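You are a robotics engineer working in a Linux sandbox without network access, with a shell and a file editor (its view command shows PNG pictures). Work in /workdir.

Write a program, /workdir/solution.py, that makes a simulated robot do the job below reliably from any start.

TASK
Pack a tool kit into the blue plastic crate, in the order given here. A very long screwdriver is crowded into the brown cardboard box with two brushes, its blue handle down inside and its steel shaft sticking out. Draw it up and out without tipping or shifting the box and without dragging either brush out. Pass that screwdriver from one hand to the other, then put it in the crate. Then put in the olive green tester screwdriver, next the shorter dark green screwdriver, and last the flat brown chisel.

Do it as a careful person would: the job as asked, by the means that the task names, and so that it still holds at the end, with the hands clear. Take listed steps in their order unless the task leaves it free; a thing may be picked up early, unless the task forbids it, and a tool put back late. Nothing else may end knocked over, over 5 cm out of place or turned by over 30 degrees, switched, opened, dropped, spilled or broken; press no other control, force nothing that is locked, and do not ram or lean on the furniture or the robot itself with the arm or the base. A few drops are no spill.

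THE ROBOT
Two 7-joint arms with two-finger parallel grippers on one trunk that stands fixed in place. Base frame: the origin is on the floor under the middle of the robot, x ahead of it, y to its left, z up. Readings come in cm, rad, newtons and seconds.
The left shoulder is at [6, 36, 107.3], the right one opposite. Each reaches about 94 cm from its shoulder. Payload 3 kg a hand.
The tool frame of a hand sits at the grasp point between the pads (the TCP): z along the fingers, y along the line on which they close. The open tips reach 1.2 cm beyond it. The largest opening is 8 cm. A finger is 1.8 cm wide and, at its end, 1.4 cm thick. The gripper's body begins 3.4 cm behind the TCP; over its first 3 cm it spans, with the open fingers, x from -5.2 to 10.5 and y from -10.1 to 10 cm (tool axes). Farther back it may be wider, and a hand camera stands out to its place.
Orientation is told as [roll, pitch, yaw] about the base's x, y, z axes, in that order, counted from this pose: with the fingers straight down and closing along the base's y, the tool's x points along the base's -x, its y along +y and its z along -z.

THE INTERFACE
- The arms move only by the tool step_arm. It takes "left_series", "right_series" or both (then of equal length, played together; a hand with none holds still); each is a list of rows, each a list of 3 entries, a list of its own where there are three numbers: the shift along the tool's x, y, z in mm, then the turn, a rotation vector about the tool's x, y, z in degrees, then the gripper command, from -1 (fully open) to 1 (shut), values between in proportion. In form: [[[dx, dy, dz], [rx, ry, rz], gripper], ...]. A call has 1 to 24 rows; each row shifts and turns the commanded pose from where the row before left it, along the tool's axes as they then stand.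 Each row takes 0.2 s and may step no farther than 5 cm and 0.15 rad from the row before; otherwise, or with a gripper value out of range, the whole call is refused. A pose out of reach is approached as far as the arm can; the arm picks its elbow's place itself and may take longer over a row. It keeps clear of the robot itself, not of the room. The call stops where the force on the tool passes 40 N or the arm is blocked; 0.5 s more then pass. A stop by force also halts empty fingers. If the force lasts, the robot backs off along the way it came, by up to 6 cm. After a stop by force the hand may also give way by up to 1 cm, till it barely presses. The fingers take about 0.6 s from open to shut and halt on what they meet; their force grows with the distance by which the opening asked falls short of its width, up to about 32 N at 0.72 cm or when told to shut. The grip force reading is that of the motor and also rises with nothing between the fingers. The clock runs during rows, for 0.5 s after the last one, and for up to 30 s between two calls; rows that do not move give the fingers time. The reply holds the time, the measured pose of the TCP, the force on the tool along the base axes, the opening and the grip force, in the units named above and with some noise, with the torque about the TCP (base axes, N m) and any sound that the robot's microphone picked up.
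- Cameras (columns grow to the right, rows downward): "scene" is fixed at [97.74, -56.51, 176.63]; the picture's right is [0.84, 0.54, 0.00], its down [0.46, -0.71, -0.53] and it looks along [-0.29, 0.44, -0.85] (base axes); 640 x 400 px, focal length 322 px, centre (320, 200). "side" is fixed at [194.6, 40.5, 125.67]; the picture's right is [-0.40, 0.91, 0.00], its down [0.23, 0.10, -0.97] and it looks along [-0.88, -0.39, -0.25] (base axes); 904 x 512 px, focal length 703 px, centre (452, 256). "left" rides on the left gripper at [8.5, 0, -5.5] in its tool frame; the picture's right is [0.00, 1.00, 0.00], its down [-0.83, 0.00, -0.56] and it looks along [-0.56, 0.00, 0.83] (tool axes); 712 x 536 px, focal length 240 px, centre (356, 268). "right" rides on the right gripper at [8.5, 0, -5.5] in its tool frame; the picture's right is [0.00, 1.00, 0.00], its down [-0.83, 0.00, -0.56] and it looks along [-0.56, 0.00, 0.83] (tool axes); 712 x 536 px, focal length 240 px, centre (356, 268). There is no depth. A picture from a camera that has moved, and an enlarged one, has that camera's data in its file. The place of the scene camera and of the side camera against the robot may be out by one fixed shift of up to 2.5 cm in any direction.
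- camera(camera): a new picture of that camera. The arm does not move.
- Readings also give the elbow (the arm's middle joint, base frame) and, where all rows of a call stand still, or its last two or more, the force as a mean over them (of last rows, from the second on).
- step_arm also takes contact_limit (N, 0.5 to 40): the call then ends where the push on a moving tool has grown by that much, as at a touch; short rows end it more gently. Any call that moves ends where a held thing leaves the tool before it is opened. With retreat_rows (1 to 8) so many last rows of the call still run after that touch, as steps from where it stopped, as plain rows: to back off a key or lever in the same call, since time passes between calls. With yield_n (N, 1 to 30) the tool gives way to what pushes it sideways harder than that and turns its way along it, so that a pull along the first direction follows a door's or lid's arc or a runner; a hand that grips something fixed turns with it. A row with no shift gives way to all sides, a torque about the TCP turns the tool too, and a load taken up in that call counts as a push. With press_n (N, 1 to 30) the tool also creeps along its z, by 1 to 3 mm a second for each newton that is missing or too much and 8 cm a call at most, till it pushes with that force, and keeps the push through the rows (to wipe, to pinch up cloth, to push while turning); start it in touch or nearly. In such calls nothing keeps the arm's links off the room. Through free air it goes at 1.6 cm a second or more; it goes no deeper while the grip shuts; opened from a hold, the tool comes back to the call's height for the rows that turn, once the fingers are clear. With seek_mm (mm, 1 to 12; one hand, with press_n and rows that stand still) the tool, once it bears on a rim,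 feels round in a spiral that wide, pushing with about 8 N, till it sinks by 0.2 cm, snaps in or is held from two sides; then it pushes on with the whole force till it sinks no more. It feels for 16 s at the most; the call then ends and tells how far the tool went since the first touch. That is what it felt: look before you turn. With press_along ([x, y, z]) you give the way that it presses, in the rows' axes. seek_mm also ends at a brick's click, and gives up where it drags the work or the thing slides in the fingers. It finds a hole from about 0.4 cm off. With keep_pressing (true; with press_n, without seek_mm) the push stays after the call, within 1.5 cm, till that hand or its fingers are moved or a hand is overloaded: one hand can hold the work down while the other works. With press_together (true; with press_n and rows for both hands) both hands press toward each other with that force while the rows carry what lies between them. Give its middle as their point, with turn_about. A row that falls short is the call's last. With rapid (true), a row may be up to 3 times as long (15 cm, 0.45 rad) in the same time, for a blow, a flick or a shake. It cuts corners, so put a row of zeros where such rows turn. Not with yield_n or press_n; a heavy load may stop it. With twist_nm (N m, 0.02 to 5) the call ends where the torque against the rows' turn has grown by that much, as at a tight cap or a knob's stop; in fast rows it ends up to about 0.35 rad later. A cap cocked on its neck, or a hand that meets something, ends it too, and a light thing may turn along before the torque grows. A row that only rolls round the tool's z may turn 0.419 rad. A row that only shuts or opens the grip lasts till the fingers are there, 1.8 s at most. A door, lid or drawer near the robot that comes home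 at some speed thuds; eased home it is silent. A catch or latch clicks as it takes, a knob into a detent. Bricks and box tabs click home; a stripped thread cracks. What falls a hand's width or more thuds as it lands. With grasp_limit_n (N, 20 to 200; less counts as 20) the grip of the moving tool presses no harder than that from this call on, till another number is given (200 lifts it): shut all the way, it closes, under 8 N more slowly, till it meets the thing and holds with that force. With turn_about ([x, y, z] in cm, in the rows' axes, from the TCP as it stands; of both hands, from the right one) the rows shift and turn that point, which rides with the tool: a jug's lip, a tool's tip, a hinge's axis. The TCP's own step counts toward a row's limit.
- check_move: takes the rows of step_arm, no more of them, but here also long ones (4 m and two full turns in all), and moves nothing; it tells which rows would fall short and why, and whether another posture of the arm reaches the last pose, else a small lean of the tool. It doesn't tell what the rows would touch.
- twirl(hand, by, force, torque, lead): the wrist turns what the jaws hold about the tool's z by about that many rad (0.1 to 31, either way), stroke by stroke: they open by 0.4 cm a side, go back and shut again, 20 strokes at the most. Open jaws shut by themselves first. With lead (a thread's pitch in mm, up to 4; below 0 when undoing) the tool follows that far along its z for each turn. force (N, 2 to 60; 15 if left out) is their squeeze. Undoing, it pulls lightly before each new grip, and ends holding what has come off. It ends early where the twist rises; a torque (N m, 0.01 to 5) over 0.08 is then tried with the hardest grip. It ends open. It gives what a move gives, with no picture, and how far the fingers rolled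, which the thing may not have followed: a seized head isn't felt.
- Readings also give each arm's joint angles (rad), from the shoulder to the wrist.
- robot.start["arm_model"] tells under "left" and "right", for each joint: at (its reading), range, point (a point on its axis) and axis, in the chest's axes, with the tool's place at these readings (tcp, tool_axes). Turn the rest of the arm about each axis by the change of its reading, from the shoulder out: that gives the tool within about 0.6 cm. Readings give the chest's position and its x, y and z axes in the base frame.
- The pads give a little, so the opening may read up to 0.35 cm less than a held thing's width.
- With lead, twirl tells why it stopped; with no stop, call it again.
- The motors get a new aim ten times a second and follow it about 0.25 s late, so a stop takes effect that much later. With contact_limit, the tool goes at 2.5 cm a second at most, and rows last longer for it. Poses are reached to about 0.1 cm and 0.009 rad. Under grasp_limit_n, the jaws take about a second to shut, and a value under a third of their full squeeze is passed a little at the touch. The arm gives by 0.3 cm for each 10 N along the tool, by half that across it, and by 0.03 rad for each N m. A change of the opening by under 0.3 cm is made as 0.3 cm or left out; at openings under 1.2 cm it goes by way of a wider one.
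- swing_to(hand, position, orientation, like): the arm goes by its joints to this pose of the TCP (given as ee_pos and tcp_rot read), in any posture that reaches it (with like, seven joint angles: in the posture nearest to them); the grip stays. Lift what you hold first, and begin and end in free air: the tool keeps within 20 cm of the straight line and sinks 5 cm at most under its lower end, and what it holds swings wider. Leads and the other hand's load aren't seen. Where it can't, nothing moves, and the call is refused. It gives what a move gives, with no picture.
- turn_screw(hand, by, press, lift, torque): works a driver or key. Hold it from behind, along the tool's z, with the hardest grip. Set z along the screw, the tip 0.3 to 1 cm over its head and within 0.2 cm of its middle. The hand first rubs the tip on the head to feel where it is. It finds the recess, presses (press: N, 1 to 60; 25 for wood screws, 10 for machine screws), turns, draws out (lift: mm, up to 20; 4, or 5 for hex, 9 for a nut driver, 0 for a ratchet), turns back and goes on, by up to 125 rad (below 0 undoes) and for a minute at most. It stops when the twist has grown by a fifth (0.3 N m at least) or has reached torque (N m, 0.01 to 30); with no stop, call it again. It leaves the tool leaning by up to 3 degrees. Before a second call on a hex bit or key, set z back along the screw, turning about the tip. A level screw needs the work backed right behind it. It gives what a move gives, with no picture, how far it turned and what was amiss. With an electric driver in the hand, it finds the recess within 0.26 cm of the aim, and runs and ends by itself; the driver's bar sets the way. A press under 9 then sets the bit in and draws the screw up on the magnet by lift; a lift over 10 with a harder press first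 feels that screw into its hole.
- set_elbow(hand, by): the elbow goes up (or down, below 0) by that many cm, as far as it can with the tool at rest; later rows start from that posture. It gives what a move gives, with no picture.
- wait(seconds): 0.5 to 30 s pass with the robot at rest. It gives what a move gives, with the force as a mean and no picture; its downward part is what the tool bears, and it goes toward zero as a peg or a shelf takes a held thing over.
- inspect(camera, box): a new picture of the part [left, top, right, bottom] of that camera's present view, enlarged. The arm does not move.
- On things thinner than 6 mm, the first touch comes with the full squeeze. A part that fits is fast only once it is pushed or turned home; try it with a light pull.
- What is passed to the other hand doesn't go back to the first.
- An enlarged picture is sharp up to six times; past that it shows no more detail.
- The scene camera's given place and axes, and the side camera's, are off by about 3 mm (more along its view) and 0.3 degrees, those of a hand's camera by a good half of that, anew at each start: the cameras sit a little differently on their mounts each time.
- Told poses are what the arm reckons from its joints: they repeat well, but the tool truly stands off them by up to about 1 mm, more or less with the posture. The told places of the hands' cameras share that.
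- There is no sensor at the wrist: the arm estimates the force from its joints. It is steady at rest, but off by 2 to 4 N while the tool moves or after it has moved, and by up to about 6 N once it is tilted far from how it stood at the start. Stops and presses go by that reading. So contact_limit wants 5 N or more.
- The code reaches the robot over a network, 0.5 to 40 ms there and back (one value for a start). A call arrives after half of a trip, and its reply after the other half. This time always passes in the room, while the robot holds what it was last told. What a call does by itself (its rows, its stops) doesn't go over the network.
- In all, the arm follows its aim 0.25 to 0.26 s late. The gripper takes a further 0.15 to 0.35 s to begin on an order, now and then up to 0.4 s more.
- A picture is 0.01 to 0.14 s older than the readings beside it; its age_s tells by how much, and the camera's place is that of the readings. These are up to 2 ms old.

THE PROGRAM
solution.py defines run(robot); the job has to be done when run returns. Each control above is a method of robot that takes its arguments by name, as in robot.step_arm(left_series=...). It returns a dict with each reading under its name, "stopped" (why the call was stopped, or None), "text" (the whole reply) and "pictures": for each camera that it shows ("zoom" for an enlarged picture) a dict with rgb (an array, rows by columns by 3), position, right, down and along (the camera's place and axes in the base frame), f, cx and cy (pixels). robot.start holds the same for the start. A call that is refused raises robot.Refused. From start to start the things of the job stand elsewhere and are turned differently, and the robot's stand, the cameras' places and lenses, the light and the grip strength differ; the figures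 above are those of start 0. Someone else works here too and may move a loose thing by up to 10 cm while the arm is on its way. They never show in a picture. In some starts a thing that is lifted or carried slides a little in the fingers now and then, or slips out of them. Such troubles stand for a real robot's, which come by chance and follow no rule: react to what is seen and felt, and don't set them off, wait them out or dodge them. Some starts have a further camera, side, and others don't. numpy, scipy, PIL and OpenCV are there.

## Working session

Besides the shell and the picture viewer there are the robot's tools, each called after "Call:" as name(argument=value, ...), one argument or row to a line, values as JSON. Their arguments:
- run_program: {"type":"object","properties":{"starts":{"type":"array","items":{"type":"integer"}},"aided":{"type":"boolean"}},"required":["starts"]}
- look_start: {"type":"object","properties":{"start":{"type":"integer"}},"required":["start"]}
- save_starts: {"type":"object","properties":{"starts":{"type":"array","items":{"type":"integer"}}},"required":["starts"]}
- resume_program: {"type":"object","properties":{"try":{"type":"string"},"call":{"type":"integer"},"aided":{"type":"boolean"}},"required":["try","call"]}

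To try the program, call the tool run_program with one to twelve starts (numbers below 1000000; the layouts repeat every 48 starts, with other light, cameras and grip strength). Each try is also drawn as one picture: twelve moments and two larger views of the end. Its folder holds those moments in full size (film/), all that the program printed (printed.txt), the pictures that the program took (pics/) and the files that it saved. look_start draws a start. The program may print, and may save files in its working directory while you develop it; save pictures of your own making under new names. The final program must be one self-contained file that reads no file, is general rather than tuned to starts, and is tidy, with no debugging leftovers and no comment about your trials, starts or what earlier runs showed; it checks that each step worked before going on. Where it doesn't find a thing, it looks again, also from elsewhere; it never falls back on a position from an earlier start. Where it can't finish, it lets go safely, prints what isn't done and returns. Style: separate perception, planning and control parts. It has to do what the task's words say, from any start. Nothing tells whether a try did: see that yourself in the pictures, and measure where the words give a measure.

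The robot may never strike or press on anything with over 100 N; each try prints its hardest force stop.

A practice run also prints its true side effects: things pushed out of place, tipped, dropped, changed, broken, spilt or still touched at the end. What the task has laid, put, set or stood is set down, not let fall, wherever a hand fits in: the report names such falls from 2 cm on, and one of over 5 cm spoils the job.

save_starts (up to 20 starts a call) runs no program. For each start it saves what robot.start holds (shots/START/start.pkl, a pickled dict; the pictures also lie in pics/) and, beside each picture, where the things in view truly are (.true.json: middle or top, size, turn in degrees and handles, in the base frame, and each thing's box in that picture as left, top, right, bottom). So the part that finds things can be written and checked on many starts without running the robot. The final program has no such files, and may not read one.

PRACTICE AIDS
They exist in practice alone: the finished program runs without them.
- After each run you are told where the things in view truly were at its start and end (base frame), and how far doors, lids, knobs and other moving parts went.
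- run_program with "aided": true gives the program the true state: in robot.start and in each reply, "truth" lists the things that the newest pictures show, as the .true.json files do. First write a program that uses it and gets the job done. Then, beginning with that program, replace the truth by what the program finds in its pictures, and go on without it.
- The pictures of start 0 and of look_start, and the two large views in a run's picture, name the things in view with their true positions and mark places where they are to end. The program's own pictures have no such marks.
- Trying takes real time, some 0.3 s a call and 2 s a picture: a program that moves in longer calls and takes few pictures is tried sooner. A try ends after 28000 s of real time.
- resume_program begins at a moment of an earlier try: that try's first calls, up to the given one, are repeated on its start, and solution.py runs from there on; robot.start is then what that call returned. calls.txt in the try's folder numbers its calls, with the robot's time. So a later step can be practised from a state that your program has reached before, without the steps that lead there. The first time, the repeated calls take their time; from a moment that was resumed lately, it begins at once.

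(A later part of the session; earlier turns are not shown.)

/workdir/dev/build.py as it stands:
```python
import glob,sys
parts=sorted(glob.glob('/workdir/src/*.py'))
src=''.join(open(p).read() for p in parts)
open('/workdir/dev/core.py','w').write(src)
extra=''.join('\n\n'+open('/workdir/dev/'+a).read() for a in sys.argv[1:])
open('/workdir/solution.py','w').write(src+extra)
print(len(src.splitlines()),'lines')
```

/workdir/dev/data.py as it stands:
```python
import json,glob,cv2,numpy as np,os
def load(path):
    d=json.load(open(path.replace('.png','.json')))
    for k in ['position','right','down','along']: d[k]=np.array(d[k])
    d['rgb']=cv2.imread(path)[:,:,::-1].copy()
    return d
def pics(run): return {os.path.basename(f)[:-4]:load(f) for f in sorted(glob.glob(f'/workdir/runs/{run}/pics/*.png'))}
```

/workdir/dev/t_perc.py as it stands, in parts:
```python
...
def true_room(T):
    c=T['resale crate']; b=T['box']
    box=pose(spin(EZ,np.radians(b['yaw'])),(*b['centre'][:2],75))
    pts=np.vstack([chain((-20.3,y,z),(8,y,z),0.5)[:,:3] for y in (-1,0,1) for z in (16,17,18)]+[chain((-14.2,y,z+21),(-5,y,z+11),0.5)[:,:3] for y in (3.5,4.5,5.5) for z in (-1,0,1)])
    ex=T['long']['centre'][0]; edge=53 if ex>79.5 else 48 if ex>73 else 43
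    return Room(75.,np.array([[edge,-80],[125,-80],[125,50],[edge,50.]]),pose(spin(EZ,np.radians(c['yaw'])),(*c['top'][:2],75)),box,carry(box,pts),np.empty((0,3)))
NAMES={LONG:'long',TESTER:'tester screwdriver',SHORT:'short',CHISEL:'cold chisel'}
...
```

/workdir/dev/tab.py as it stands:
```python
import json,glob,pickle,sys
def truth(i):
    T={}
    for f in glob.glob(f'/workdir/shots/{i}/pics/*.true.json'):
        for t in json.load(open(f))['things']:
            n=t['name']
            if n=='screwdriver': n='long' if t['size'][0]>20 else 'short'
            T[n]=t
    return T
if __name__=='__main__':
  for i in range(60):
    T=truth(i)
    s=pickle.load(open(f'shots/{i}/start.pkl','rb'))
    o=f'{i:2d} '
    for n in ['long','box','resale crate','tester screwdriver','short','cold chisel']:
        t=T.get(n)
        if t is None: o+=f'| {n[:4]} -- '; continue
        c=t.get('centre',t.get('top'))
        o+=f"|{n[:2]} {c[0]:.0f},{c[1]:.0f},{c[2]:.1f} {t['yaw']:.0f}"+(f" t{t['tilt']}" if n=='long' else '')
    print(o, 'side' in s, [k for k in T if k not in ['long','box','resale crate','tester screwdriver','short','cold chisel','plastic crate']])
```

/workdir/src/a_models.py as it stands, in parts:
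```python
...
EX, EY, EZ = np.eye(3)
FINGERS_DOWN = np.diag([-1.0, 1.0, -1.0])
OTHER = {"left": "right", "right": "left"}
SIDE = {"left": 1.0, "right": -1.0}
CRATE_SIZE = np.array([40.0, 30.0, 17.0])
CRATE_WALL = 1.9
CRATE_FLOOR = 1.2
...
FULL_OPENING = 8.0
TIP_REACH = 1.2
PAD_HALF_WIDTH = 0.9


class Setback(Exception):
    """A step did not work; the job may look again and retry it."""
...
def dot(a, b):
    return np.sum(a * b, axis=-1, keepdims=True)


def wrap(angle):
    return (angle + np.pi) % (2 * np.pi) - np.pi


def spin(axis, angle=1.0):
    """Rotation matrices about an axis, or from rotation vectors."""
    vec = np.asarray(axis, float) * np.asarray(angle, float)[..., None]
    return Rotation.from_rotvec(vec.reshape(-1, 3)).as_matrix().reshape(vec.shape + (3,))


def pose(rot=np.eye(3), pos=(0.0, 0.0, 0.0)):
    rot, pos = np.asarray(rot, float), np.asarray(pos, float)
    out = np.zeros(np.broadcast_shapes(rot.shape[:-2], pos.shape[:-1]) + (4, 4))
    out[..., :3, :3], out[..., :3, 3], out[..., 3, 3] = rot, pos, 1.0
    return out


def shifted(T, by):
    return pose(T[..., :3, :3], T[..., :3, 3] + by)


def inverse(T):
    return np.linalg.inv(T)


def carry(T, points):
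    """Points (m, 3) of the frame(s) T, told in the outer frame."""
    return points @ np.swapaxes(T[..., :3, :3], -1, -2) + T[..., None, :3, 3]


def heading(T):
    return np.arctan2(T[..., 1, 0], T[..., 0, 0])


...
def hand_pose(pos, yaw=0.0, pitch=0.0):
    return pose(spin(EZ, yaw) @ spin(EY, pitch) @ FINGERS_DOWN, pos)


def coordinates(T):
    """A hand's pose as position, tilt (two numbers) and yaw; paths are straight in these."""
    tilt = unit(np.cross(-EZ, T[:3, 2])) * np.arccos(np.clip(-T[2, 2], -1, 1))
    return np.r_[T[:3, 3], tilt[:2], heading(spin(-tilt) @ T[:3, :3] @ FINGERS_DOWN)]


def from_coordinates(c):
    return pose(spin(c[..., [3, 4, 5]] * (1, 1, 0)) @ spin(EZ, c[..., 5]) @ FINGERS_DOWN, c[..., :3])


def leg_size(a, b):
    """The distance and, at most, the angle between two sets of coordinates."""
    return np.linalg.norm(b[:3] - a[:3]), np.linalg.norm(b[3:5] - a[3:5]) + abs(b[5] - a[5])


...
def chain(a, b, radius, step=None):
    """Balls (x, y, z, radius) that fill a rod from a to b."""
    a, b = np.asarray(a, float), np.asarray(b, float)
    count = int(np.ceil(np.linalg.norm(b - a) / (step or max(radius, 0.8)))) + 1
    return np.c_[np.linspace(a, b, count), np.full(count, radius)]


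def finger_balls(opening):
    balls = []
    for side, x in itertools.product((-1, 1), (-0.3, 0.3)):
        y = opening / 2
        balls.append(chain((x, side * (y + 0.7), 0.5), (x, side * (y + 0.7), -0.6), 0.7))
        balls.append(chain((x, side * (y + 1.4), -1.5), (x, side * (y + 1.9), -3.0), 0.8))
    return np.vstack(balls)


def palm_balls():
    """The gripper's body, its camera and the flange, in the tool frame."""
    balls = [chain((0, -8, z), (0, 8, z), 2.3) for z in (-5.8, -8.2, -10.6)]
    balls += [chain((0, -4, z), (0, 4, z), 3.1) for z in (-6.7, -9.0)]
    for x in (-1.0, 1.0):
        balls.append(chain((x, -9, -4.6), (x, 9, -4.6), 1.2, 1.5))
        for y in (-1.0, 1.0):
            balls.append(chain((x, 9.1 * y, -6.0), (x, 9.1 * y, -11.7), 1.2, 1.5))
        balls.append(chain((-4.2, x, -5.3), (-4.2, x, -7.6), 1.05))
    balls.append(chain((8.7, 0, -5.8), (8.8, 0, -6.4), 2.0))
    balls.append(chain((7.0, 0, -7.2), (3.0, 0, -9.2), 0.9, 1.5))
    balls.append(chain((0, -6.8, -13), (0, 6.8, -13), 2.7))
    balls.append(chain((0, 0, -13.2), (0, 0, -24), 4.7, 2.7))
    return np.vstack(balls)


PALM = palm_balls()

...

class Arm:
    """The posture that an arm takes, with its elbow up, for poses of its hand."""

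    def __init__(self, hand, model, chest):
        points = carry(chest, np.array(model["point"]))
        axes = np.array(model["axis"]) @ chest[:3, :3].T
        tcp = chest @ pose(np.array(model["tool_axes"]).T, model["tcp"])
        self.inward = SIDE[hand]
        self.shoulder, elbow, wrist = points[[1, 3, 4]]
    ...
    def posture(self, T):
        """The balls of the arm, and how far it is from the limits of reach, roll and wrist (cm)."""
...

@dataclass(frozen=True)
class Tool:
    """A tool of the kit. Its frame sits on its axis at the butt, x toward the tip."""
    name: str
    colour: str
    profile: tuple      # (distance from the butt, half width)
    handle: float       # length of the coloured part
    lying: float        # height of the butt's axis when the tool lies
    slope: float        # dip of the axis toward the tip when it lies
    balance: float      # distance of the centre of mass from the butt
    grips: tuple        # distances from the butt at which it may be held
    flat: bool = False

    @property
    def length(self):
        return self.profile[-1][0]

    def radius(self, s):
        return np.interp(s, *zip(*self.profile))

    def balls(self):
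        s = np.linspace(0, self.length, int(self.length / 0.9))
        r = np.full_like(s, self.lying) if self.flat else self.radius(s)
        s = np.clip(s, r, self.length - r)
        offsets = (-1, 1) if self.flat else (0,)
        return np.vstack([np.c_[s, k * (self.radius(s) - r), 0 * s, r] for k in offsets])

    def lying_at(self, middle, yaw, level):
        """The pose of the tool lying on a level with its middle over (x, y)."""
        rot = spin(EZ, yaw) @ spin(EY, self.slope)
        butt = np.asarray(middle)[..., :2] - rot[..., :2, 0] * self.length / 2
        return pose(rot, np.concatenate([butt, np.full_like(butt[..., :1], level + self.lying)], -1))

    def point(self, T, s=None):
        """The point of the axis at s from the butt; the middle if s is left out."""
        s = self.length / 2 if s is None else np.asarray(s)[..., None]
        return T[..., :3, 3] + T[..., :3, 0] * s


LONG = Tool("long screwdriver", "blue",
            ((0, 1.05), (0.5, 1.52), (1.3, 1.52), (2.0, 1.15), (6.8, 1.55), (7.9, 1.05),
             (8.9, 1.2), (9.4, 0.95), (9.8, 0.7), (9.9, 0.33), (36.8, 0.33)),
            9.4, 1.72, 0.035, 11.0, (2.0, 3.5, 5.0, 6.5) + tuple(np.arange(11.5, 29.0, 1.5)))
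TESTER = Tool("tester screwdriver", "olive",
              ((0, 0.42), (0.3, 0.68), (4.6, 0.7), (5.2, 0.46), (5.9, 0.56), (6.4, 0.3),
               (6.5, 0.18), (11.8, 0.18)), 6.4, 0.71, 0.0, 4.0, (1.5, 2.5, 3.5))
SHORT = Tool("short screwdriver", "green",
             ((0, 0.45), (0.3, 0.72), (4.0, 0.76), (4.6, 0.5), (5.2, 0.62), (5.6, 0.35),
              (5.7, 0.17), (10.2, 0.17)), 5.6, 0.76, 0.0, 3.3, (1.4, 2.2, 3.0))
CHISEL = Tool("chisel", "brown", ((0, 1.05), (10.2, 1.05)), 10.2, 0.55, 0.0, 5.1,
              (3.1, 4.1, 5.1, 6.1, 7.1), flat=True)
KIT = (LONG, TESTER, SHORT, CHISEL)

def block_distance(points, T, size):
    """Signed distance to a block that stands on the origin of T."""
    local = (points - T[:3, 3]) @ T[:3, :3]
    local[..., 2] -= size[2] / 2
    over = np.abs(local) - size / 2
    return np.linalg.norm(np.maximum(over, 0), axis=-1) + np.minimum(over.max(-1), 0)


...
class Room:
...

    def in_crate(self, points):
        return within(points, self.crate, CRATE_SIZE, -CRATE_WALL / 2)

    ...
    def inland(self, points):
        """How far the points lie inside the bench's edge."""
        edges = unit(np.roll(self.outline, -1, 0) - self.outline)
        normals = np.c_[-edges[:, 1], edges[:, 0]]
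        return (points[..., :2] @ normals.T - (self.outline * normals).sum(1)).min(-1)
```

Call:
run_program(
  starts=[11],
  aided=true,
)

```text
start 11: the program ran to its end; ended at 185 s after 108 calls; force stops 0; side effects: none; picture: runs/009_start11/film.png
truly, at the start (base frame, cm): screwdriver middle [71.7, -20.6, 76.1], turned -90.0 degrees; resale crate top [60.7, 29.5, 76.2], turned -8.0 degrees; tester screwdriver middle [58.9, 4.4, 75.7], turned -76.0 degrees; screwdriver middle [59.9, -5.9, 75.8], turned 25.0 degrees; cold chisel middle [53.0, -34.7, 75.5], turned 82.0 degrees; box middle [94.8, -20.1, 82.5], turned 92.0 degrees; plastic crate middle [60.7, 29.5, 83.5], turned -8.0 degrees; hand brush middle [95.0, -26.2, 89.4], turned 92.0 degrees
truly, at the end (base frame, cm): screwdriver middle [72.5, -20.3, 76.0], turned -91.0 degrees; resale crate top [60.7, 29.5, 76.2], turned -8.0 degrees; tester screwdriver middle [58.9, 4.4, 75.7], turned -76.0 degrees; screwdriver middle [59.9, -5.9, 75.8], turned 25.0 degrees; cold chisel middle [53.0, -34.7, 75.5], turned 82.0 degrees; box middle [94.8, -20.1, 82.5], turned 92.0 degrees; wire brush middle [90.5, -25.0, 86.1], turned 89.0 degrees; hand brush middle [95.0, -26.2, 89.4], turned 92.0 degrees; plastic crate middle [60.7, 29.5, 83.5], turned -8.0 degrees; shard middle [80.8, -37.6, 75.7], turned 147.0 degrees; shard middle [78.3, -41.6, 75.4], turned 168.0 degrees; relay middle [82.9, -43.3, 76.4], turned 136.0 degrees; relay middle [79.4, -46.1, 79.1], turned -13.0 degrees; casing middle [75.5, -46.4, 76.2], turned 27.0 degrees; shard middle [83.0, -45.8, 77.4], turned 132.0 degrees
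2, 0.07, -0.04] w 2.82 43.2 None
[72.4, -20.3, 86.0]
later 148.0 [72.62, -6.47, 86.28] F [-0.2, -0.9, -1.5] [-0.17, -0.78, -1.48] M [0.07, 0.01, 0.06] w 2.82 43.6 None
[72.4, -20.3, 86.0]
None
down 152.5 [72.69, -6.42, 76.48] F [0.7, -3.2, -0.5] None M [0.31, 0.06, 0.13] w 2.82 43.7 None
open 153.6 [72.73, -6.51, 76.5] F [-0.4, -1.4, 1.0] [0.19, -2.43, 0.23] M [0.05, -0.02, 0.11] w 5.52 0.1 None
2.0 {'name': 'screwdriver', 'centre': [72.5, -20.4, 76.0], 'size': [36.8, 3.1, 3.1], 'yaw': -91.0, 'tilt': 23, 'foot_top_z': [73.4, 78.7]}
None
near 159.7 [72.78, -4.02, 77.1] F [-0.5, -1.5, -0.6] None M [0.13, -0.03, 0.12] w 5.52 0.1 None
stopped in row 10 (right hand): the force on the tool changed by as much as was asked; the commanded pose now lies on the row's line, as far along as the tool got
touch 162.2 [72.83, -4.01, 76.21] F [1.9, -0.7, 1.6] None M [0.01, 0.18, 0.04] w 5.52 0.1 stopped in row 10 (right hand): the force on the tool changed by as much as was asked; the commanded pose now lies on the row's line, as far along as the tool got
at 164.1 [72.75, -4.06, 76.3] F [1.9, -0.6, 0.5] [1.86, -0.62, 0.46] M [0.06, 0.3, 0.05] w 5.52 0.0 None
shut 165.7 [72.77, -4.04, 76.3] F [1.2, -1.5, 3.4] [1.34, -1.31, 2.09] M [-0.01, 0.29, 0.07] w 2.82 42.9 None
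up 169.3 [72.76, -3.92, 86.29] F [1.2, -2.2, -0.7] [1.17, -2.2, -0.68] M [0.26, 0.07, -0.02] w 2.82 43.5 None
[72.5, -20.3, 86.1]
later 177.9 [72.72, -4.04, 86.26] F [-0.5, -0.5, 0.9] [-0.58, -0.45, 0.81] M [0.01, -0.06, -0.05] w 2.82 43.4 None
[72.5, -20.3, 85.9]
None
down 182.4 [72.76, -3.98, 76.46] F [0.3, -1.3, -0.8] None M [0.2, 0.13, 0.17] w 2.82 42.8 None
open 183.5 [72.76, -3.97, 76.49] F [0.9, -1.5, 0.9] [0.76, -1.58, 0.3] M [0.17, 0.11, 0.18] w 5.52 0.2 None
t: 184.8
left_ee_pos: [59.93, 19.21, 119.61]
left_tcp_rot: [0.0, 0.0, 0.0]
left_ft_force: [-0.2, 0.4, -1.4]
left_moment: [-0.16, -0.2, -0.12]
left_gripper_width: 8.0
left_finger_force: 0.0
left_joint angles: [0.218, 0.005, 0.084, 1.74, 0.0, 1.396, 0.302]
left_elbow: [14.0, 33.49, 138.89]
right_ee_pos: [72.79, -4.06, 85.28]
right_tcp_rot: [0.0, 0.003, 1.548]
right_ft_force: [1.2, -1.3, 0.6]
right_moment: [0.15, 0.16, 0.03]
right_gripper_width: 5.52
right_finger_force: 0.1
right_joint angles: [0.246, 0.88, 0.278, 1.333, -0.262, 0.967, -0.972]
right_elbow: [34.0, -26.71, 121.29]
right joints allow a turn about the tool's z of: [3.316, -2.967]
chest position: [0.01, -0.02, 107.31]
chest axes: [[1.0, 0.0, -0.0001], [0.0, 1.0, 0.0], [0.0001, 0.0, 1.0]]
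```

```bash
cd /workdir && cut -c1-190 runs/009_start11/printed.txt | head -80
```

```text
12 {'name': 'screwdriver', 'centre': [71.7, -20.6, 76.1], 'size': [36.8, 3.1, 3.1], 'yaw': -90.0, 'tilt': 2, 'foot_top_z': [73.8, 78.3]}
None
near 8.2 [71.7, -14.19, 76.97] F [0.5, -0.9, 2.6] None M [-0.01, 0.13, 0.0] w 5.49 0.1 None
stopped in row 10 (right hand): the force on the tool changed by as much as was asked; the commanded pose now lies on the row's line, as far along as the tool got
touch 10.6 [71.69, -14.21, 76.2] F [1.6, -1.4, 2.0] None M [0.11, 0.18, 0.03] w 5.49 0.4 stopped in row 10 (right hand): the force on the tool changed by as much as was asked; the commanded 
at 12.6 [71.71, -14.22, 76.32] F [-0.2, -1.4, 1.2] [-0.18, -1.39, 1.14] M [0.14, -0.01, -0.04] w 5.49 0.1 None
shut 13.9 [71.7, -14.22, 76.32] F [-0.6, -1.3, 1.3] [-0.26, -1.36, 1.22] M [0.15, 0.01, 0.0] w 0.65 43.2 None
up 17.5 [71.7, -14.09, 86.25] F [-0.4, -1.8, -0.1] [-0.61, -1.74, -0.27] M [0.0, -0.01, -0.03] w 0.65 43.1 None
[71.7, -20.5, 86.1]
later 26.0 [71.71, -14.24, 86.28] F [-0.8, -1.7, -1.9] [-0.84, -1.71, -1.92] M [-0.03, -0.08, 0.07] w 0.65 43.2 None
[71.7, -20.6, 86.2]
None
down 30.5 [71.74, -14.2, 76.5] F [1.2, -2.2, -0.6] None M [0.06, 0.19, 0.11] w 0.65 43.2 None
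open 32.0 [71.71, -14.13, 76.5] F [-0.6, -2.1, 1.8] [-0.32, -1.91, 0.98] M [0.25, -0.02, 0.04] w 5.49 0.1 None
16 {'name': 'screwdriver', 'centre': [72.2, -20.5, 76.0], 'size': [36.8, 3.1, 3.1], 'yaw': -91.0, 'tilt': 23, 'foot_top_z': [73.4, 78.7]}
None
near 38.4 [72.29, -18.13, 77.16] F [0.4, -2.6, 1.1] None M [0.22, 0.18, 0.08] w 5.49 0.0 None
stopped in row 10 (right hand): the force on the tool changed by as much as was asked; the commanded pose now lies on the row's line, as far along as the tool got
touch 41.0 [72.32, -18.14, 76.21] F [1.4, -1.7, 1.4] None M [0.12, 0.29, 0.07] w 5.49 0.1 stopped in row 10 (right hand): the force on the tool changed by as much as was asked; the commanded
at 43.0 [72.24, -18.08, 76.27] F [0.1, -0.1, 1.4] [0.39, -0.57, 0.87] M [0.06, 0.0, 0.0] w 5.49 0.2 None
shut 44.3 [72.23, -18.08, 76.27] F [-0.1, -0.1, 2.0] [0.05, -0.14, 1.66] M [0.05, 0.03, 0.01] w 0.59 42.7 None
up 47.9 [72.25, -18.08, 86.31] F [0.4, -3.0, -0.9] [0.37, -2.95, -0.93] M [0.13, 0.07, -0.12] w 0.59 42.7 None
[72.2, -20.5, 86.1]
later 56.6 [72.19, -18.08, 86.34] F [0.0, -1.7, -1.5] [0.02, -1.63, -1.53] M [-0.07, -0.02, 0.0] w 0.59 43.1 None
[72.2, -20.5, 86.1]
None
down 61.1 [72.25, -18.07, 76.34] F [0.3, -1.6, -0.1] None M [-0.09, 0.04, 0.07] w 0.59 43.1 None
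open 62.6 [72.27, -18.06, 76.38] F [1.4, -1.2, 1.5] [1.14, -1.27, 1.14] M [0.03, 0.19, 0.09] w 5.46 0.1 None
21 {'name': 'screwdriver', 'centre': [72.3, -20.5, 76.0], 'size': [36.8, 3.1, 3.1], 'yaw': -91.0, 'tilt': 23, 'foot_top_z': [73.4, 78.7]}
None
near 68.9 [72.26, -23.25, 77.14] F [1.6, -2.3, 1.7] None M [0.19, 0.24, 0.06] w 5.46 0.0 None
stopped in row 11 (right hand): the force on the tool changed by as much as was asked; the commanded pose now lies on the row's line, as far along as the tool got
touch 71.6 [72.33, -23.18, 76.19] F [0.7, -1.7, 1.0] None M [0.05, 0.18, 0.05] w 5.46 0.1 stopped in row 11 (right hand): the force on the tool changed by as much as was asked; the commanded
at 73.5 [72.17, -23.13, 76.31] F [0.8, -2.9, 2.2] [0.8, -2.91, 2.17] M [0.23, 0.06, -0.03] w 5.46 0.0 None
shut 74.9 [72.17, -23.13, 76.31] F [0.9, -2.9, 2.2] [0.82, -2.92, 2.21] M [0.22, 0.06, -0.02] w 0.59 43.1 None
up 78.7 [72.27, -23.2, 86.31] F [0.9, -1.6, -0.8] [0.87, -1.56, -0.74] M [-0.12, 0.07, -0.06] w 0.59 43.1 None
[72.3, -20.6, 86.1]
later 87.4 [72.23, -23.11, 86.29] F [0.6, -2.1, -0.8] [0.53, -2.12, -0.92] M [-0.17, 0.09, -0.02] w 0.59 43.2 None
[72.3, -20.5, 86.0]
None
down 91.9 [72.19, -23.04, 76.49] F [-0.9, -2.2, -0.7] None M [-0.05, -0.11, 0.16] w 0.59 43.1 None
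open 93.2 [72.21, -23.03, 76.49] F [1.4, -2.0, 0.5] [0.91, -2.2, 0.09] M [0.2, 0.22, 0.02] w 5.52 0.1 None
6.5 {'name': 'screwdriver', 'centre': [72.3, -20.4, 76.0], 'size': [36.8, 3.1, 3.1], 'yaw': -91.0, 'tilt': 23, 'foot_top_z': [73.4, 78.7]}
None
near 100.2 [72.47, -8.59, 77.13] F [1.1, -2.0, 1.5] None M [0.16, 0.17, 0.06] w 5.52 0.1 None
stopped in row 10 (right hand): the force on the tool changed by as much as was asked; the commanded pose now lies on the row's line, as far along as the tool got
touch 102.6 [72.45, -8.48, 76.21] F [-0.6, -2.3, 1.6] None M [0.14, -0.03, 0.09] w 5.52 0.0 stopped in row 10 (right hand): the force on the tool changed by as much as was asked; the command
at 104.5 [72.49, -8.57, 76.31] F [-0.9, -2.2, -0.4] [-0.87, -2.2, -0.31] M [0.22, -0.03, 0.08] w 5.52 0.1 None
shut 106.2 [72.49, -8.56, 76.31] F [-1.0, -1.9, -0.5] [-0.91, -1.94, -0.41] M [0.19, -0.07, 0.1] w 2.82 42.7 None
up 109.8 [72.5, -8.46, 86.29] F [0.3, -2.5, -4.0] [0.18, -2.3, -3.89] M [0.32, 0.16, -0.08] w 2.82 42.6 None
[72.3, -20.3, 86.1]
later 118.3 [72.47, -8.36, 86.34] F [0.4, -1.5, -0.5] [0.43, -1.58, -0.51] M [0.16, 0.21, 0.04] w 2.82 43.5 None
[72.3, -20.2, 86.0]
None
down 122.8 [72.55, -8.61, 76.32] F [0.7, -1.9, -0.3] None M [0.06, 0.05, 0.07] w 2.82 43.3 None
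open 123.9 [72.55, -8.61, 76.32] F [0.5, -2.0, 0.6] [0.43, -2.1, 0.43] M [0.07, 0.07, 0.06] w 5.52 0.0 None
4.5 {'name': 'screwdriver', 'centre': [72.4, -20.4, 76.0], 'size': [36.8, 3.1, 3.1], 'yaw': -91.0, 'tilt': 23, 'foot_top_z': [73.4, 78.7]}
None
near 130.2 [72.63, -6.49, 77.08] F [1.0, -2.3, 2.5] None M [0.27, 0.16, 0.09] w 5.52 0.1 None
stopped in row 10 (right hand): the force on the tool changed by as much as was asked; the commanded pose now lies on the row's line, as far along as the tool got
touch 132.6 [72.67, -6.48, 76.2] F [1.4, -1.6, 1.1] None M [0.03, 0.08, 0.09] w 5.52 0.5 stopped in row 10 (right hand): the force on the tool changed by as much as was asked; the commanded 
at 134.5 [72.59, -6.61, 76.3] F [-0.5, -1.6, 0.3] [-0.48, -1.57, 0.25] M [0.12, -0.07, -0.05] w 5.52 0.1 None
shut 135.8 [72.59, -6.61, 76.29] F [-0.6, -1.5, 0.2] [-0.48, -1.53, 0.27] M [0.12, -0.07, -0.04] w 2.82 43.2 None
up 139.4 [72.65, -6.46, 86.26] F [0.2, -0.8, -1.3] [0.26, -0.83, -1.28] M [0.12, 0.07, -0.04] w 2.82 43.2 None
[72.4, -20.3, 86.0]
later 148.0 [72.62, -6.47, 86.28] F [-0.2, -0.9, -1.5] [-0.17, -0.78, -1.48] M [0.07, 0.01, 0.06] w 2.82 43.6 None
[72.4, -20.3, 86.0]
None
down 152.5 [72.69, -6.42, 76.48] F [0.7, -3.2, -0.5] None M [0.31, 0.06, 0.13] w 2.82 43.7 None
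open 153.6 [72.73, -6.51, 76.5] F [-0.4, -1.4, 1.0] [0.19, -2.43, 0.23] M [0.05, -0.02, 0.11] w 5.52 0.1 None
2.0 {'name': 'screwdriver', 'centre': [72.5, -20.4, 76.0], 'size': [36.8, 3.1, 3.1], 'yaw': -91.0, 'tilt': 23, 'foot_top_z': [73.4, 78.7]}
None
near 159.7 [72.78, -4.02, 77.1] F [-0.5, -1.5, -0.6] None M [0.13, -0.03, 0.12] w 5.52 0.1 None
stopped in row 10 (right hand): the force on the tool changed by as much as was asked; the commanded pose now lies on the row's line, as far along as the tool got
touch 162.2 [72.83, -4.01, 76.21] F [1.9, -0.7, 1.6] None M [0.01, 0.18, 0.04] w 5.52 0.1 stopped in row 10 (right hand): the force on the tool changed by as much as was asked; the commanded
at 164.1 [72.75, -4.06, 76.3] F [1.9, -0.6, 0.5] [1.86, -0.62, 0.46] M [0.06, 0.3, 0.05] w 5.52 0.0 None
shut 165.7 [72.77, -4.04, 76.3] F [1.2, -1.5, 3.4] [1.34, -1.31, 2.09] M [-0.01, 0.29, 0.07] w 2.82 42.9 None
up 169.3 [72.76, -3.92, 86.29] F [1.2, -2.2, -0.7] [1.17, -2.2, -0.68] M [0.26, 0.07, -0.02] w 2.82 43.5 None
[72.5, -20.3, 86.1]
later 177.9 [72.72, -4.04, 86.26] F [-0.5, -0.5, 0.9] [-0.58, -0.45, 0.81] M [0.01, -0.06, -0.05] w 2.82 43.4 None
```

```bash
cd /workdir
python3 - <<'E'
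s=open('src/a_models.py').read()
a=s.index('def finger_balls'); b=s.index('def palm_balls')
s=s[:a]+'''def finger_balls():
    """The shut fingers, in the tool frame."""
    balls = []
    for side, x in itertools.product((-1, 1), (-0.3, 0.3)):
        balls.append(chain((x, side * 0.7, 0.5), (x, side * 0.7, -0.6), 0.7, 1.1))
        balls.append(chain((x, side * 1.4, -1.5), (x, side * 1.9, -3.0), 0.8, 1.6))
    return np.vstack(balls)


'''+s[b:]
a=s.index('PALM = palm_balls()'); b=s.index('class Arm:')
s=s[:a]+'''FINGERS = len(finger_balls())
HAND = np.vstack([finger_balls(), palm_balls()])


def hand_balls(opening):
    """The fingers, then the palm, in the tool frame."""
    spread = np.zeros(HAND.shape)
    spread[:FINGERS, 1] = np.sign(HAND[:FINGERS, 1]) / 2
    return HAND + spread * np.asarray(opening)[..., None, None]


def place_balls(T, balls):
    centres = carry(T, balls[..., :3])
    return np.concatenate([centres, np.broadcast_to(balls[..., 3:], centres.shape[:-1] + (1,))], -1)


def fingertip_depth(rot, opening):
    """How far the fingertips reach below the TCP when the hand is turned by rot."""
    x, y, z = np.moveaxis(rot[..., 2, :], -1, 0)
    return PAD_HALF_WIDTH * np.abs(x) + (opening / 2 + PAD_THICKNESS) * np.abs(y) - TIP_REACH * z


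'''+s[b:]
s=s.replace("PAD_HALF_WIDTH = 0.9\n","PAD_HALF_WIDTH = 0.9\nPAD_THICKNESS = 1.4\n")
s=s.replace("    grips: tuple        # distances from the butt at which it may be held","    grips: tuple        # stretches (from, to, width) at which it may be held")
s=s.replace('''    def balls(self):''','''    def grip_near(self, s):
        """The nearest place to s at which the tool may be held, and its width there."""
        start, end, width = np.array(self.grips).T
        stretch = np.searchsorted((end[:-1] + start[1:]) / 2, s)
        return np.clip(s, start[stretch], end[stretch]), width[stretch]

    def distance(self, T, points):
        """Signed distance of points to the tool at the pose T."""
        s = np.clip((points - T[:3, 3]) @ T[:3, 0], 0, self.length)
        return np.linalg.norm(points - self.point(T, s), axis=-1) - self.radius(s)

    def balls(self):''')
s=s.replace("9.4, 1.72, 0.035, 11.0, (2.0, 3.5, 5.0, 6.5) + tuple(np.arange(11.5, 29.0, 1.5)))","9.4, 1.65, 0.035, 11.0, ((2.2, 7.0, 2.9), (12.0, 28.0, 0.65)))")
s=s.replace("4.0, (1.5, 2.5, 3.5))","4.0, ((1.5, 4.2, 1.35),))")
s=s.replace("3.3, (1.4, 2.2, 3.0))","3.3, ((1.4, 3.6, 1.45),))")
s=s.replace("(3.1, 4.1, 5.1, 6.1, 7.1), flat=True)","((3.0, 7.2, 2.15),), flat=True)")
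s=s.replace('''    def in_crate(self, points):''','''    def tool_distance(self, points, but):
        """Distance to the tools that lie about, all but one."""
        out = np.full(points.shape[:-1], 99.0)
        for tool, T in self.tools.items():
            if tool is not but:
                out = np.minimum(out, tool.distance(T, points))
        return out

    def in_crate(self, points):''')
s=s.replace('''def block_distance(''','''@dataclass
class Hold:
    """A tool in a hand; grip is the tool's pose in the hand's frame."""
    hand: str
    tool: Tool
    grip: np.ndarray

    @property
    def place(self):
        """How far from the butt the fingers hold the tool."""
        return -dot(self.grip[..., :3, 3], self.grip[..., :3, 0])[..., 0]

    @property
    def width(self):
        return self.tool.grip_near(self.place)[1]

    def balls(self, tcp):
        return place_balls(tcp @ self.grip, self.tool.balls())


def block_distance(''',1)
open('src/a_models.py','w').write(s)
E
cat > src/c_planning.py <<'E'


# =============================================================================
# Planning
# =============================================================================

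LEAST_SLACK = 0.25
SKIM = 0.1
STAND_OFF = 11.0
LIFT = 3.5
RELEASE_GAP = 1.6


def least(balls, distances):
    return (distances - balls[..., 3]).min(-1)


def separation(a, b):
    """The least gap between two sets of balls."""
    a, b = a.astype(np.float32), b.astype(np.float32)
    squares = dot(a[..., :3], a[..., :3]) + np.swapaxes(dot(b[..., :3], b[..., :3]), -1, -2)
    squares -= 2 * a[..., :3] @ np.swapaxes(b[..., :3], -1, -2)
    return (np.sqrt(np.abs(squares)) - a[..., 3:] - b[..., None, :, 3]).min((-1, -2))


def backed(T, by):
    """A hand's pose drawn back along its fingers."""
    return shifted(T, -T[..., :3, 2] * by)


def lean(T):
    return np.arccos(np.clip(-T[..., 2, 2], -1, 1))


def strain(*slacks):
    """A cost for each row of slacks that grows as one runs out; over 100 once one has."""
    slacks = np.column_stack(slacks)
    short = np.maximum(LEAST_SLACK - slacks, 0)
    return (3 * np.exp(-np.maximum(slacks, 0) / 0.6) + 10 * short).sum(1) + 100 * short.any(1)


def optimise(cost, bounds, rng, effort=1.0):
    """The cheapest parameters that a random search within the bounds finds, and their cost."""
    low, high = np.array(bounds, float).T

    def costs(rows):
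        return np.concatenate([cost(part.T) for part in np.array_split(rows, 1 + len(rows) // 300)])

    pool = rng.uniform(low, high, (int(1500 * effort), len(low)))
    price = costs(pool)
    for spread, lines in ((0.15, 40), (0.1, 28), (0.07, 20), (0.05, 14), (0.03, 10), (0.03, 6), (0.015, 4), (0.008, 3)):
        kept = np.argsort(price)[:int(lines * effort + 0.5)]
        steps = rng.normal(0, spread, (len(kept), 400 // lines, len(low))) * (high - low)
        steps *= rng.random(steps.shape) < 0.6
        steps[:, 0] = 0
        tried = np.clip(pool[kept, None] + steps, low, high)
        prices = costs(tried.reshape(-1, len(low))).reshape(len(kept), -1)
        pool, price = tried[np.arange(len(kept)), prices.argmin(1)], prices.min(1)
    return pool[price.argmin()], price.min()


def square_grip(s, flip, pitch):
    """The pose of a tool in a hand that holds it at s, pitched about the line of closing."""
    rot = spin(EY, pitch) @ spin(EZ, np.pi * (flip > 0)) @ FINGERS_DOWN
    return inverse(pose(rot, np.multiply.outer(s, EX)))


@dataclass
class Pick:
    """A way to take a lying tool: the place along it, and the hand's flip, pitch and skew."""
    hand: str
    tool: Tool
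    way: np.ndarray

    @property
    def opening(self):
        width, skew = self.tool.grip_near(self.way[0])[1], np.abs(self.way[3])
        return np.minimum((width + 2 * PAD_HALF_WIDTH * np.sin(skew)) / np.cos(skew) + 2.6, FULL_OPENING)

    def grasp(self, T, floor):
        """The hand's pose on the tool that lies at T, and the hold that it gives."""
        s, flip, pitch, skew = self.way
        s = self.tool.grip_near(s)[0]
        rot = spin(EY, pitch) @ spin(EZ, np.pi * (flip > 0)) @ FINGERS_DOWN
        pos = self.tool.point(T, s)
        pos[..., 2] = floor + SKIM + fingertip_depth(rot, 0)
        grip = inverse(pose(spin(EZ, heading(T)) @ rot, pos)) @ T
        return pose(spin(EZ, heading(T) + skew) @ rot, pos), Hold(self.hand, self.tool, grip)


@dataclass
class Berth:
    """Where a hand lets go of a tool, how far above that it comes in, and the gap left under it."""
    tcp: np.ndarray
    rise: float
    gap: float


class Planner:
    """Chooses grasps, places and routes that the arms can reach without touching anything."""

    def __init__(self, arms, room):
        self.arms, self.room = arms, room
        self.rng = np.random.default_rng(0)

    def search(self, cost, bounds, what):
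        for effort in (1.0, 3.0):
            best, price = optimise(cost, bounds, self.rng, effort)
            if price < 100:
                return best, price
        raise Setback(f"there is no clear way to {what}")

    def clearance(self, balls):
        return least(balls, self.room.distance(balls[..., :3]))

    def tool_clearance(self, balls, but):
        return least(balls, self.room.tool_distance(balls[..., :3], but))

    def headroom(self, balls):
        return least(balls, balls[..., 2] - self.room.floor(balls[..., :3]))

    def slacks(self, hand, poses, opening):
        """What a hand has to spare at each of the poses: in reach, in roll, in the wrist,
        between hand or arm and what stands about, and between palm and bench."""
        arm, limits = self.arms[hand].posture(poses)
        body = place_balls(poses, hand_balls(opening))
        free = [self.clearance(body), self.clearance(arm), self.headroom(body[..., FINGERS:, :]) - 0.6]
        return np.concatenate([limits * (2, 1, 1) - (0, 1.5, 0), np.stack(free, -1)], -1)

    # ---- picking up ---------------------------------------------------------

    def pick_bounds(self, tool):
        return [(tool.grips[0][0], tool.grips[-1][1]), (-1, 1), (-0.75, 0.75), (-0.9, 0.9)]

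    def pick_cost(self, pick, T):
        tcp, hold = pick.grasp(T, self.room.floor(pick.tool.point(T)))
        poses = np.stack([tcp, shifted(tcp, EZ * LIFT), backed(tcp, STAND_OFF * 0.6), backed(tcp, STAND_OFF)])
        body = place_balls(tcp, hand_balls(pick.opening))
        cost = strain(self.slacks(pick.hand, poses, pick.opening).min(0), self.tool_clearance(body, pick.tool),
                      self.tool_clearance(body[:, FINGERS:], None))
        off_balance = (hold.place - pick.tool.balance) / pick.tool.length
        return cost + 1.5 * lean(tcp) ** 2 + 3 * np.abs(pick.way[3]) + 8 * pick.way[3] ** 2 + 4 * off_balance ** 2, hold

    def still_clear(self, pick, T):
        return self.pick_cost(Pick(pick.hand, pick.tool, pick.way[:, None]), T)[0][0] < 100

    def pick(self, hand, tool, T, bounds=(), sequel=lambda hold, rest: 0.0):
        """The best way to take a tool, counting the cost of what the hold is then used for."""
        def cost(p):
            price, hold = self.pick_cost(Pick(hand, tool, p[:4]), T)
            return price + sequel(hold, p[4:])

        best, price = self.search(cost, self.pick_bounds(tool) + list(bounds), f"take the {tool.name}")
        return Pick(hand, tool, best[:4]), price

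    # ---- setting down -------------------------------------------------------

    def berth(self, hold, frame, p):
        """The berth for a place (x, y in a frame), heading, roll, dip and gap; and the tool's fall."""
        x, y, yaw, roll, dip, gap_left = p
        tool, gap_left = hold.tool, np.maximum(gap_left, 0)
        rot = spin(EZ, yaw) @ spin(EY, tool.slope + dip) @ spin(EX, roll)
        rot = frame[:3, :3] @ rot @ np.swapaxes(hold.grip[..., :3, :3], -1, -2)
        balls = hold.balls(pose(rot))
        depth = np.maximum(-least(balls, balls[..., 2]), fingertip_depth(rot, hold.width + RELEASE_GAP))
        pos = frame[:3, 3] + np.multiply.outer(x, frame[:3, 0]) + np.multiply.outer(y, frame[:3, 1])
        floor = self.room.floor(pos)
        pos[..., 2] = floor + depth + gap_left
        tcp = pose(rot, pos)
        fall = tool.point(tcp @ hold.grip, tool.balance)[..., 2] - (floor + tool.lying - tool.slope * tool.balance)
        rise = np.where(self.room.in_crate(pos), CRATE_SIZE[2] - CRATE_FLOOR + 2.7 - gap_left, LIFT + 2)
        return Berth(tcp, rise, gap_left), fall

    def berth_cost(self, hold, berth, fall, p):
        poses = np.stack([shifted(berth.tcp, np.multiply.outer(berth.rise * k, EZ)) for k in (0, 0.33, 0.67, 1)])
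        opening = hold.width + RELEASE_GAP
        low = np.concatenate([place_balls(berth.tcp, hand_balls(opening)), hold.balls(berth.tcp)], -2)
        cost = strain(self.slacks(hold.hand, poses, opening).min(0), 0.8 * self.tool_clearance(low, hold.tool) + 0.1,
                      4.3 - fall)
        tilt = 0.4 * lean(berth.tcp) ** 2 + (6 if hold.tool.flat else 1.5) * p[3] ** 2 + 3 * p[4] ** 2
        return cost + tilt + 0.5 * np.maximum(fall, 0) ** 2 + 3 * np.maximum(fall - 1.5, 0) + 0.5 * (berth.gap > 0)

    def stow_bounds(self, tool):
        x, y = CRATE_SIZE[:2] / 2 - CRATE_WALL - 3
        roll, dip = 0.3 if tool.flat else 0.6, 4.0 / tool.length
        return [(-x, x), (-y, y), (-np.pi, np.pi), (-roll, roll), (-dip, dip), (-4, 3)]

    def stow_cost(self, hold, p):
        berth, fall = self.berth(hold, self.room.crate, p)
        balls = place_balls(inverse(self.room.crate), hold.balls(berth.tcp))
        inside = CRATE_SIZE[:2] / 2 - CRATE_WALL - np.abs(balls[..., :2]) - balls[..., 3:]
        return self.berth_cost(hold, berth, fall, p) + strain(inside.min(-2))

    def stow(self, hold):
        best, _ = self.search(lambda p: self.stow_cost(hold, p), self.stow_bounds(hold.tool),
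                              f"lay the {hold.tool.name} in the crate")
        return self.berth(hold, self.room.crate, best)[0]

    def rest_bounds(self, tool):
        return [(45, 85), (-30, 20), (-np.pi, np.pi), (-0.1, 0.1), (-0.05, 0.05), (0, 0)]

    def rest_cost(self, hold, p, taker):
        """The cost of laying a tool on the bench for a hand to take it up again from above."""
        berth, fall = self.berth(hold, pose(), p)
        balls, T = hold.balls(berth.tcp), berth.tcp @ hold.grip
        again = [self.slacks(taker, hand_pose(hold.tool.point(T, hold.tool.balance) + EZ, heading(T) + turn), 5.0)
                 for turn in (0, np.pi)]
        open_bench = strain(self.room.inland(balls).min(-1) / 4 - 0.5, self.clearance(balls) / 3,
                            self.tool_clearance(balls, hold.tool) / 2, np.where(self.room.in_crate(T[..., :3, 3]), -9, 9))
        return self.berth_cost(hold, berth, fall, p) + open_bench + np.minimum(*(strain(s) for s in again))

    def rest(self, hold, tcp, taker):
        def cost(p):
            return self.rest_cost(hold, p, taker) + 0.02 * np.linalg.norm(p[:2].T - tcp[:2, 3], axis=1)

        best, _ = self.search(cost, self.rest_bounds(hold.tool), f"lay the {hold.tool.name} on the bench")
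        return self.berth(hold, pose(), best)[0]

    # ---- passing from hand to hand ------------------------------------------

    MEETING_BOUNDS = [(45, 80), (-25, 15), (6, 26), (-np.pi, np.pi), (-0.9, 0.9), (-0.9, 0.9), (0, 1)]

    def stowing_grips(self, hand, tool):
        """Grips from which a hand can lay a tool in the crate, and their costs."""
        def grip(p):
            return square_grip(*p[:3])

        def cost(p):
            return (self.stow_cost(Hold(hand, tool, grip(p)), p[3:]) + 0.5 * p[2] ** 2
                    + 8 * ((p[0] - tool.balance) / tool.length) ** 2)

        for effort in (1.0, 3.0):
            found = [optimise(cost, [stretch[:2], (flip, flip), (-0.6, 0.6)] + self.stow_bounds(tool), self.rng, effort)
                     for stretch in tool.grips for flip in (-1, 1)]
            found = [(grip(p), price) for p, price in found if price < 100]
            if found:
                return tuple(np.array(column) for column in zip(*found))
        raise Setback(f"there is no clear way to lay the {tool.name} in the crate")

    def meeting(self, hold, grips, p):
        """The poses of giver and taker, the taker's hold and its cost, for a place (x, y, height),
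        a heading, the two hands' rolls about the tool and a choice among the taker's grips."""
        x, y, height, yaw, giver_roll, taker_roll, choice = p
        choice = np.minimum(choice * len(grips[0]), len(grips[0]) - 1).astype(int)
        taken = Hold(OTHER[hold.hand], hold.tool, grips[0][choice])
        T = pose(spin(EZ, yaw), np.stack([x, y, self.room.level + height], -1)) @ pose(pos=-hold.tool.balance * EX)
        giver, taker = (T @ pose(spin(EX, roll)) @ inverse(h.grip) for roll, h in ((giver_roll, hold), (taker_roll, taken)))
        return giver, taker, taken, grips[1][choice]

    def meeting_cost(self, hold, grips, p):
        giver, taker, taken, cost = self.meeting(hold, grips, p)
        hands, arms = [], []
        for h, tcp in ((hold, giver), (taken, taker)):
            poses = np.stack([tcp, backed(tcp, STAND_OFF)])
            hands.append(place_balls(poses, hand_balls(h.width + 3.5)))
            arms.append(self.arms[h.hand].posture(poses)[0])
            cost = cost + strain(self.slacks(h.hand, poses, h.width + 3.5).min(0) - (0.5, 0, 0.5, 1, 1, 3))
            cost = cost + 0.3 * lean(tcp) ** 2
        bodies = [np.concatenate([hand[0], arm[0]], -2) for hand, arm in zip(hands, arms)]
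        balls = hold.balls(giver)
        cost += strain(separation(hands[0][0], hands[1][0]) / 1.5 - 0.7,
                       np.minimum(separation(arms[0][0], bodies[1]), separation(arms[1][0], bodies[0])) / 2 - 1.5,
                       self.clearance(balls) / 2 - 0.5, self.room.inland(balls).min(-1) / 4,
                       np.where(self.room.in_crate(balls[..., :3]).any(-1), -9, 9))
        return cost + 0.04 * p[2] + 1.0 * np.cos(p[4] - p[5]) ** 2

    def meet(self, hold, grips, tcp):
        """Where the hands meet: the giver's pose, the taker's, and the hold that the taker gets."""
        def cost(p):
            return self.meeting_cost(hold, grips, p) + 0.01 * np.linalg.norm(p[:2].T - tcp[:2, 3], axis=1)

        best, _ = self.search(cost, self.MEETING_BOUNDS, f"pass the {hold.tool.name}")
        return self.meeting(hold, grips, best)[:3]

    # ---- routes -------------------------------------------------------------

    def route_slacks(self, hand, poses, opening, hold, other):
        body = place_balls(poses, hand_balls(opening))
        if hold:
            body = np.concatenate([body, hold.balls(poses)], -2)
        everything = np.concatenate([body, self.arms[hand].posture(poses)[0]], -2)
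        free = [self.clearance(body) - 1.0, self.headroom(body) - 1.0, body[..., 0].min(-1) - 22,
                self.tool_clearance(body, hold and hold.tool) - 0.5, separation(everything, other) - 2.0]
        return np.concatenate([self.slacks(hand, poses, opening), np.stack(free, -1)], -1)

    def detours(self, a, b):
        """Lists of way points from a to b: straight, then up and over, then round about."""
        def raised(c, z):
            return np.r_[c[:2], z, c[3:]]

        top = max(a[2], b[2])
        heights = np.r_[top, np.arange(top + 4, self.room.level + 48, 5.0)]
        yield [a, b]
        for z in heights:
            yield [a, raised(a, z), raised(b, z), b]
        for _ in range(120):
            via = a + (b - a) * self.rng.choice([0, 0.5, 1])
            via[:2] = a[:2] + (b - a)[:2] * self.rng.random() + self.rng.normal(0, 9, 2)
            z = self.rng.choice(heights)
            first, second = self.rng.choice([a[2], z]), self.rng.choice([b[2], z])
            yield [a, raised(a, first), raised(via, first), raised(via, second), raised(b, second), b]

    def route(self, hand, start, goal, opening, hold, other):
        """Poses that lead a hand, with what it holds, to a goal and keep it clear of all."""
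        a, b = coordinates(start), coordinates(goal)
        short = np.r_[b[:5], a[5] + wrap(b[5] - a[5])]
        long = short - np.r_[np.zeros(5), np.copysign(2 * np.pi, short[5] - a[5])]
        b = max((short, long), key=lambda end: min(self.arms[hand].posture(
            from_coordinates(np.linspace(a, end, 90)))[1][:, 1].min(), 1.5))
        given = self.route_slacks(hand, np.stack([start, goal]), opening, hold, other).min(0)
        allowance = np.maximum(1.2 - given, 0)
        best = (100.0, None)
        for tried, points in enumerate(self.detours(a, b)):
            legs = [(p, q) for p, q in zip(points, points[1:]) if np.abs(q - p).max() > 1e-3] or [(a, b)]
            sizes = np.array([leg_size(p, q) for p, q in legs]) @ (1, 30 if hold else 12)
            along = np.vstack([np.linspace(p, q, int(size / 2.5) + 2) for (p, q), size in zip(legs, sizes)])
            slacks = self.route_slacks(hand, from_coordinates(along), opening, hold, other).min(0) + allowance
            price = strain(slacks[None])[0] + 0.01 * sizes.sum() + (0.05 * (along[:, 2].mean() - self.room.level) if hold else 0)
            if price < best[0]:
                best = (price, legs, slacks.min())
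            if best[1] and (best[2] > 1.1 or tried > 60):
                break
        if best[1] is None:
            raise Setback(f"there is no clear route for the {hand} hand")
        return [from_coordinates(c) for p, q in best[1]
                for c in np.linspace(p, q, int(abs(q[5] - p[5]) / 2.2) + 2)[1:]]
E
cat > dev/t_plan.py <<'E'
import sys,time,pickle
sys.path.insert(0,'/workdir/dev')
from core import *
from tab import truth
from t_perc import true_room,NAMES
np.set_printoptions(precision=2,suppress=True,linewidth=200)
def setup(i):
    T=truth(i); s=pickle.load(open(f'/workdir/shots/{i}/start.pkl','rb'))
    chest=pose(np.array(s['chest axes']).T,s['chest position'])
    arms={h:Arm(h,s['arm_model'][h],chest) for h in SIDE}
    room=true_room(T)
    for tool in KIT:
        t=T[NAMES[tool]]; room.tools[tool]=tool.lying_at(np.array(t['centre']),np.radians(t['yaw']),75.)
    return Planner(arms,room),room
def desc(P,hold,b):
    poses=np.stack([shifted(b.tcp,EZ*b.rise*k) for k in (0,.33,.67,1)])
    sl=P.slacks(hold.hand,poses,hold.width+RELEASE_GAP).min(0)
    T=b.tcp@hold.grip; t=hold.tool
    fall=t.point(T,t.balance)[2]-(76.2+t.lying-t.slope*t.balance)
    balls=hold.balls(b.tcp)
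    return 'lean %2.0f fall %.1f reach %.1f hand %.1f arm %.1f load %.1f tools %.1f'%(np.degrees(lean(b.tcp)),fall,sl[0]/2,sl[3],sl[4],P.clearance(balls),min(9,P.tool_clearance(np.vstack([balls,place_balls(b.tcp,hand_balls(hold.width+RELEASE_GAP))]),t)))
def lay(room,hold,b):
    T=b.tcp@hold.grip; room.tools[hold.tool]=hold.tool.lying_at(hold.tool.point(T),heading(T),room.floor(hold.tool.point(T)))
if __name__=='__main__':
  for i in map(int,sys.argv[1:]):
    P,room=setup(i); t0=time.time()
    try:
        grips=P.stowing_grips('left',LONG); t1=time.time()
        pick,price=P.pick('right',LONG,room.tools[LONG],P.MEETING_BOUNDS,lambda h,p:P.meeting_cost(h,grips,p)); t2=time.time()
        tcp,hold=pick.grasp(room.tools[LONG],75.)
        g,t,taken=P.meet(hold,grips,tcp); t3=time.time()
        b=P.stow(taken); t4=time.time()
        print(i,'grips',grips[1],'pick',pick.way,'%.1f'%price,'take %.1f'%taken.place,'g',coordinates(g),'t',coordinates(t),'times %.0f %.0f %.0f %.0f'%(t1-t0,t2-t1,t3-t2,t4-t3))
        print('   long ',desc(P,taken,b)); lay(room,taken,b)
        for tool in KIT[1:]:
            t0=time.time()
            try: pick,price=P.pick('left',tool,room.tools[tool],P.stow_bounds(tool),P.stow_cost)
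            except Setback: price=999
            tag='direct %.1f'%price
            if price>8:
                try:
                    pk,pr=P.pick('right',tool,room.tools[tool],P.rest_bounds(tool),lambda h,p:P.rest_cost(h,p,'left'))
                    tag+=' relay %.1f'%pr
                    if pr+3<price:
                        tcp,hold=pk.grasp(room.tools[tool],75.); b=P.rest(hold,tcp,'left'); lay(room,hold,b)
                        pick,price=P.pick('left',tool,room.tools[tool],P.stow_bounds(tool),P.stow_cost); tag+=' then %.1f'%price
                except Setback as e:
                    if price==999: raise
            tcp,hold=pick.grasp(room.tools[tool],75.); b=P.stow(hold)
            print('  ',tool.name[:5],desc(P,hold,b),tag,pick.way,'%.0fs'%(time.time()-t0)); lay(room,hold,b)
    except Setback as e: print(i,'FAIL',e)
E
python3 dev/build.py && time OMP_NUM_THREADS=1 python3 dev/t_plan.py 11 27
```

```text
1311 lines
11 grips [1.15 1.03 0.36 0.29] pick [27.52 -0.71  0.38 -0.  ] 2.5 take 12.0 g [ 62.82 -41.43  85.95   0.33   0.6   -1.62] t [ 61.43 -26.    85.24   0.01  -0.7    1.62] times 6 4 3 2
   long  lean  4 fall 0.2 reach 18.2 hand 2.5 arm 3.5 load 1.9 tools 9.0
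   teste lean 29 fall 0.2 reach 22.1 hand 2.3 arm 4.6 load 5.9 tools 2.5 direct 1.3 [ 3.19 -0.53  0.57 -0.  ] 5s
   short lean  4 fall 0.0 reach 19.1 hand 1.8 arm 4.2 load 4.1 tools 2.0 direct 0.5 [ 3.56  0.68 -0.15 -0.  ] 5s
   chise lean 15 fall 0.4 reach 20.7 hand 3.0 arm 4.9 load 1.6 tools 1.5 direct 2.6 [7.2  0.36 0.34 0.01] 5s
27 grips [ 4.33  9.91 17.42] pick [26.82  0.64  0.25 -0.01] 6.3 take 6.7 g [ 68.18 -29.68  86.42   0.42   0.29   1.01] t [ 77.73 -12.04  85.74  -0.31  -0.41   1.04] times 6 4 2 2
   long  lean  7 fall 0.7 reach 0.8 hand 0.6 arm 0.9 load 0.6 tools 9.0
   teste lean 23 fall 2.0 reach 0.6 hand 1.0 arm 0.4 load 2.6 tools 0.3 direct 6.6 [ 1.94 -0.05 -0.27  0.02] 4s
   short lean 19 fall 2.2 reach 1.1 hand 0.9 arm 0.5 load 1.3 tools 0.6 direct 8.7 relay 0.0 then 10.0 [ 1.59 -0.83  0.41 -0.22] 14s
   chise lean 18 fall 2.4 reach 1.4 hand 0.5 arm 1.3 load 3.9 tools 0.2 direct 18.4 relay 0.1 then 10.7 [ 5.05  0.73 -0.59 -0.12] 22s
real	1m23.816s
user	1m21.076s
sys	0m0.685s
```

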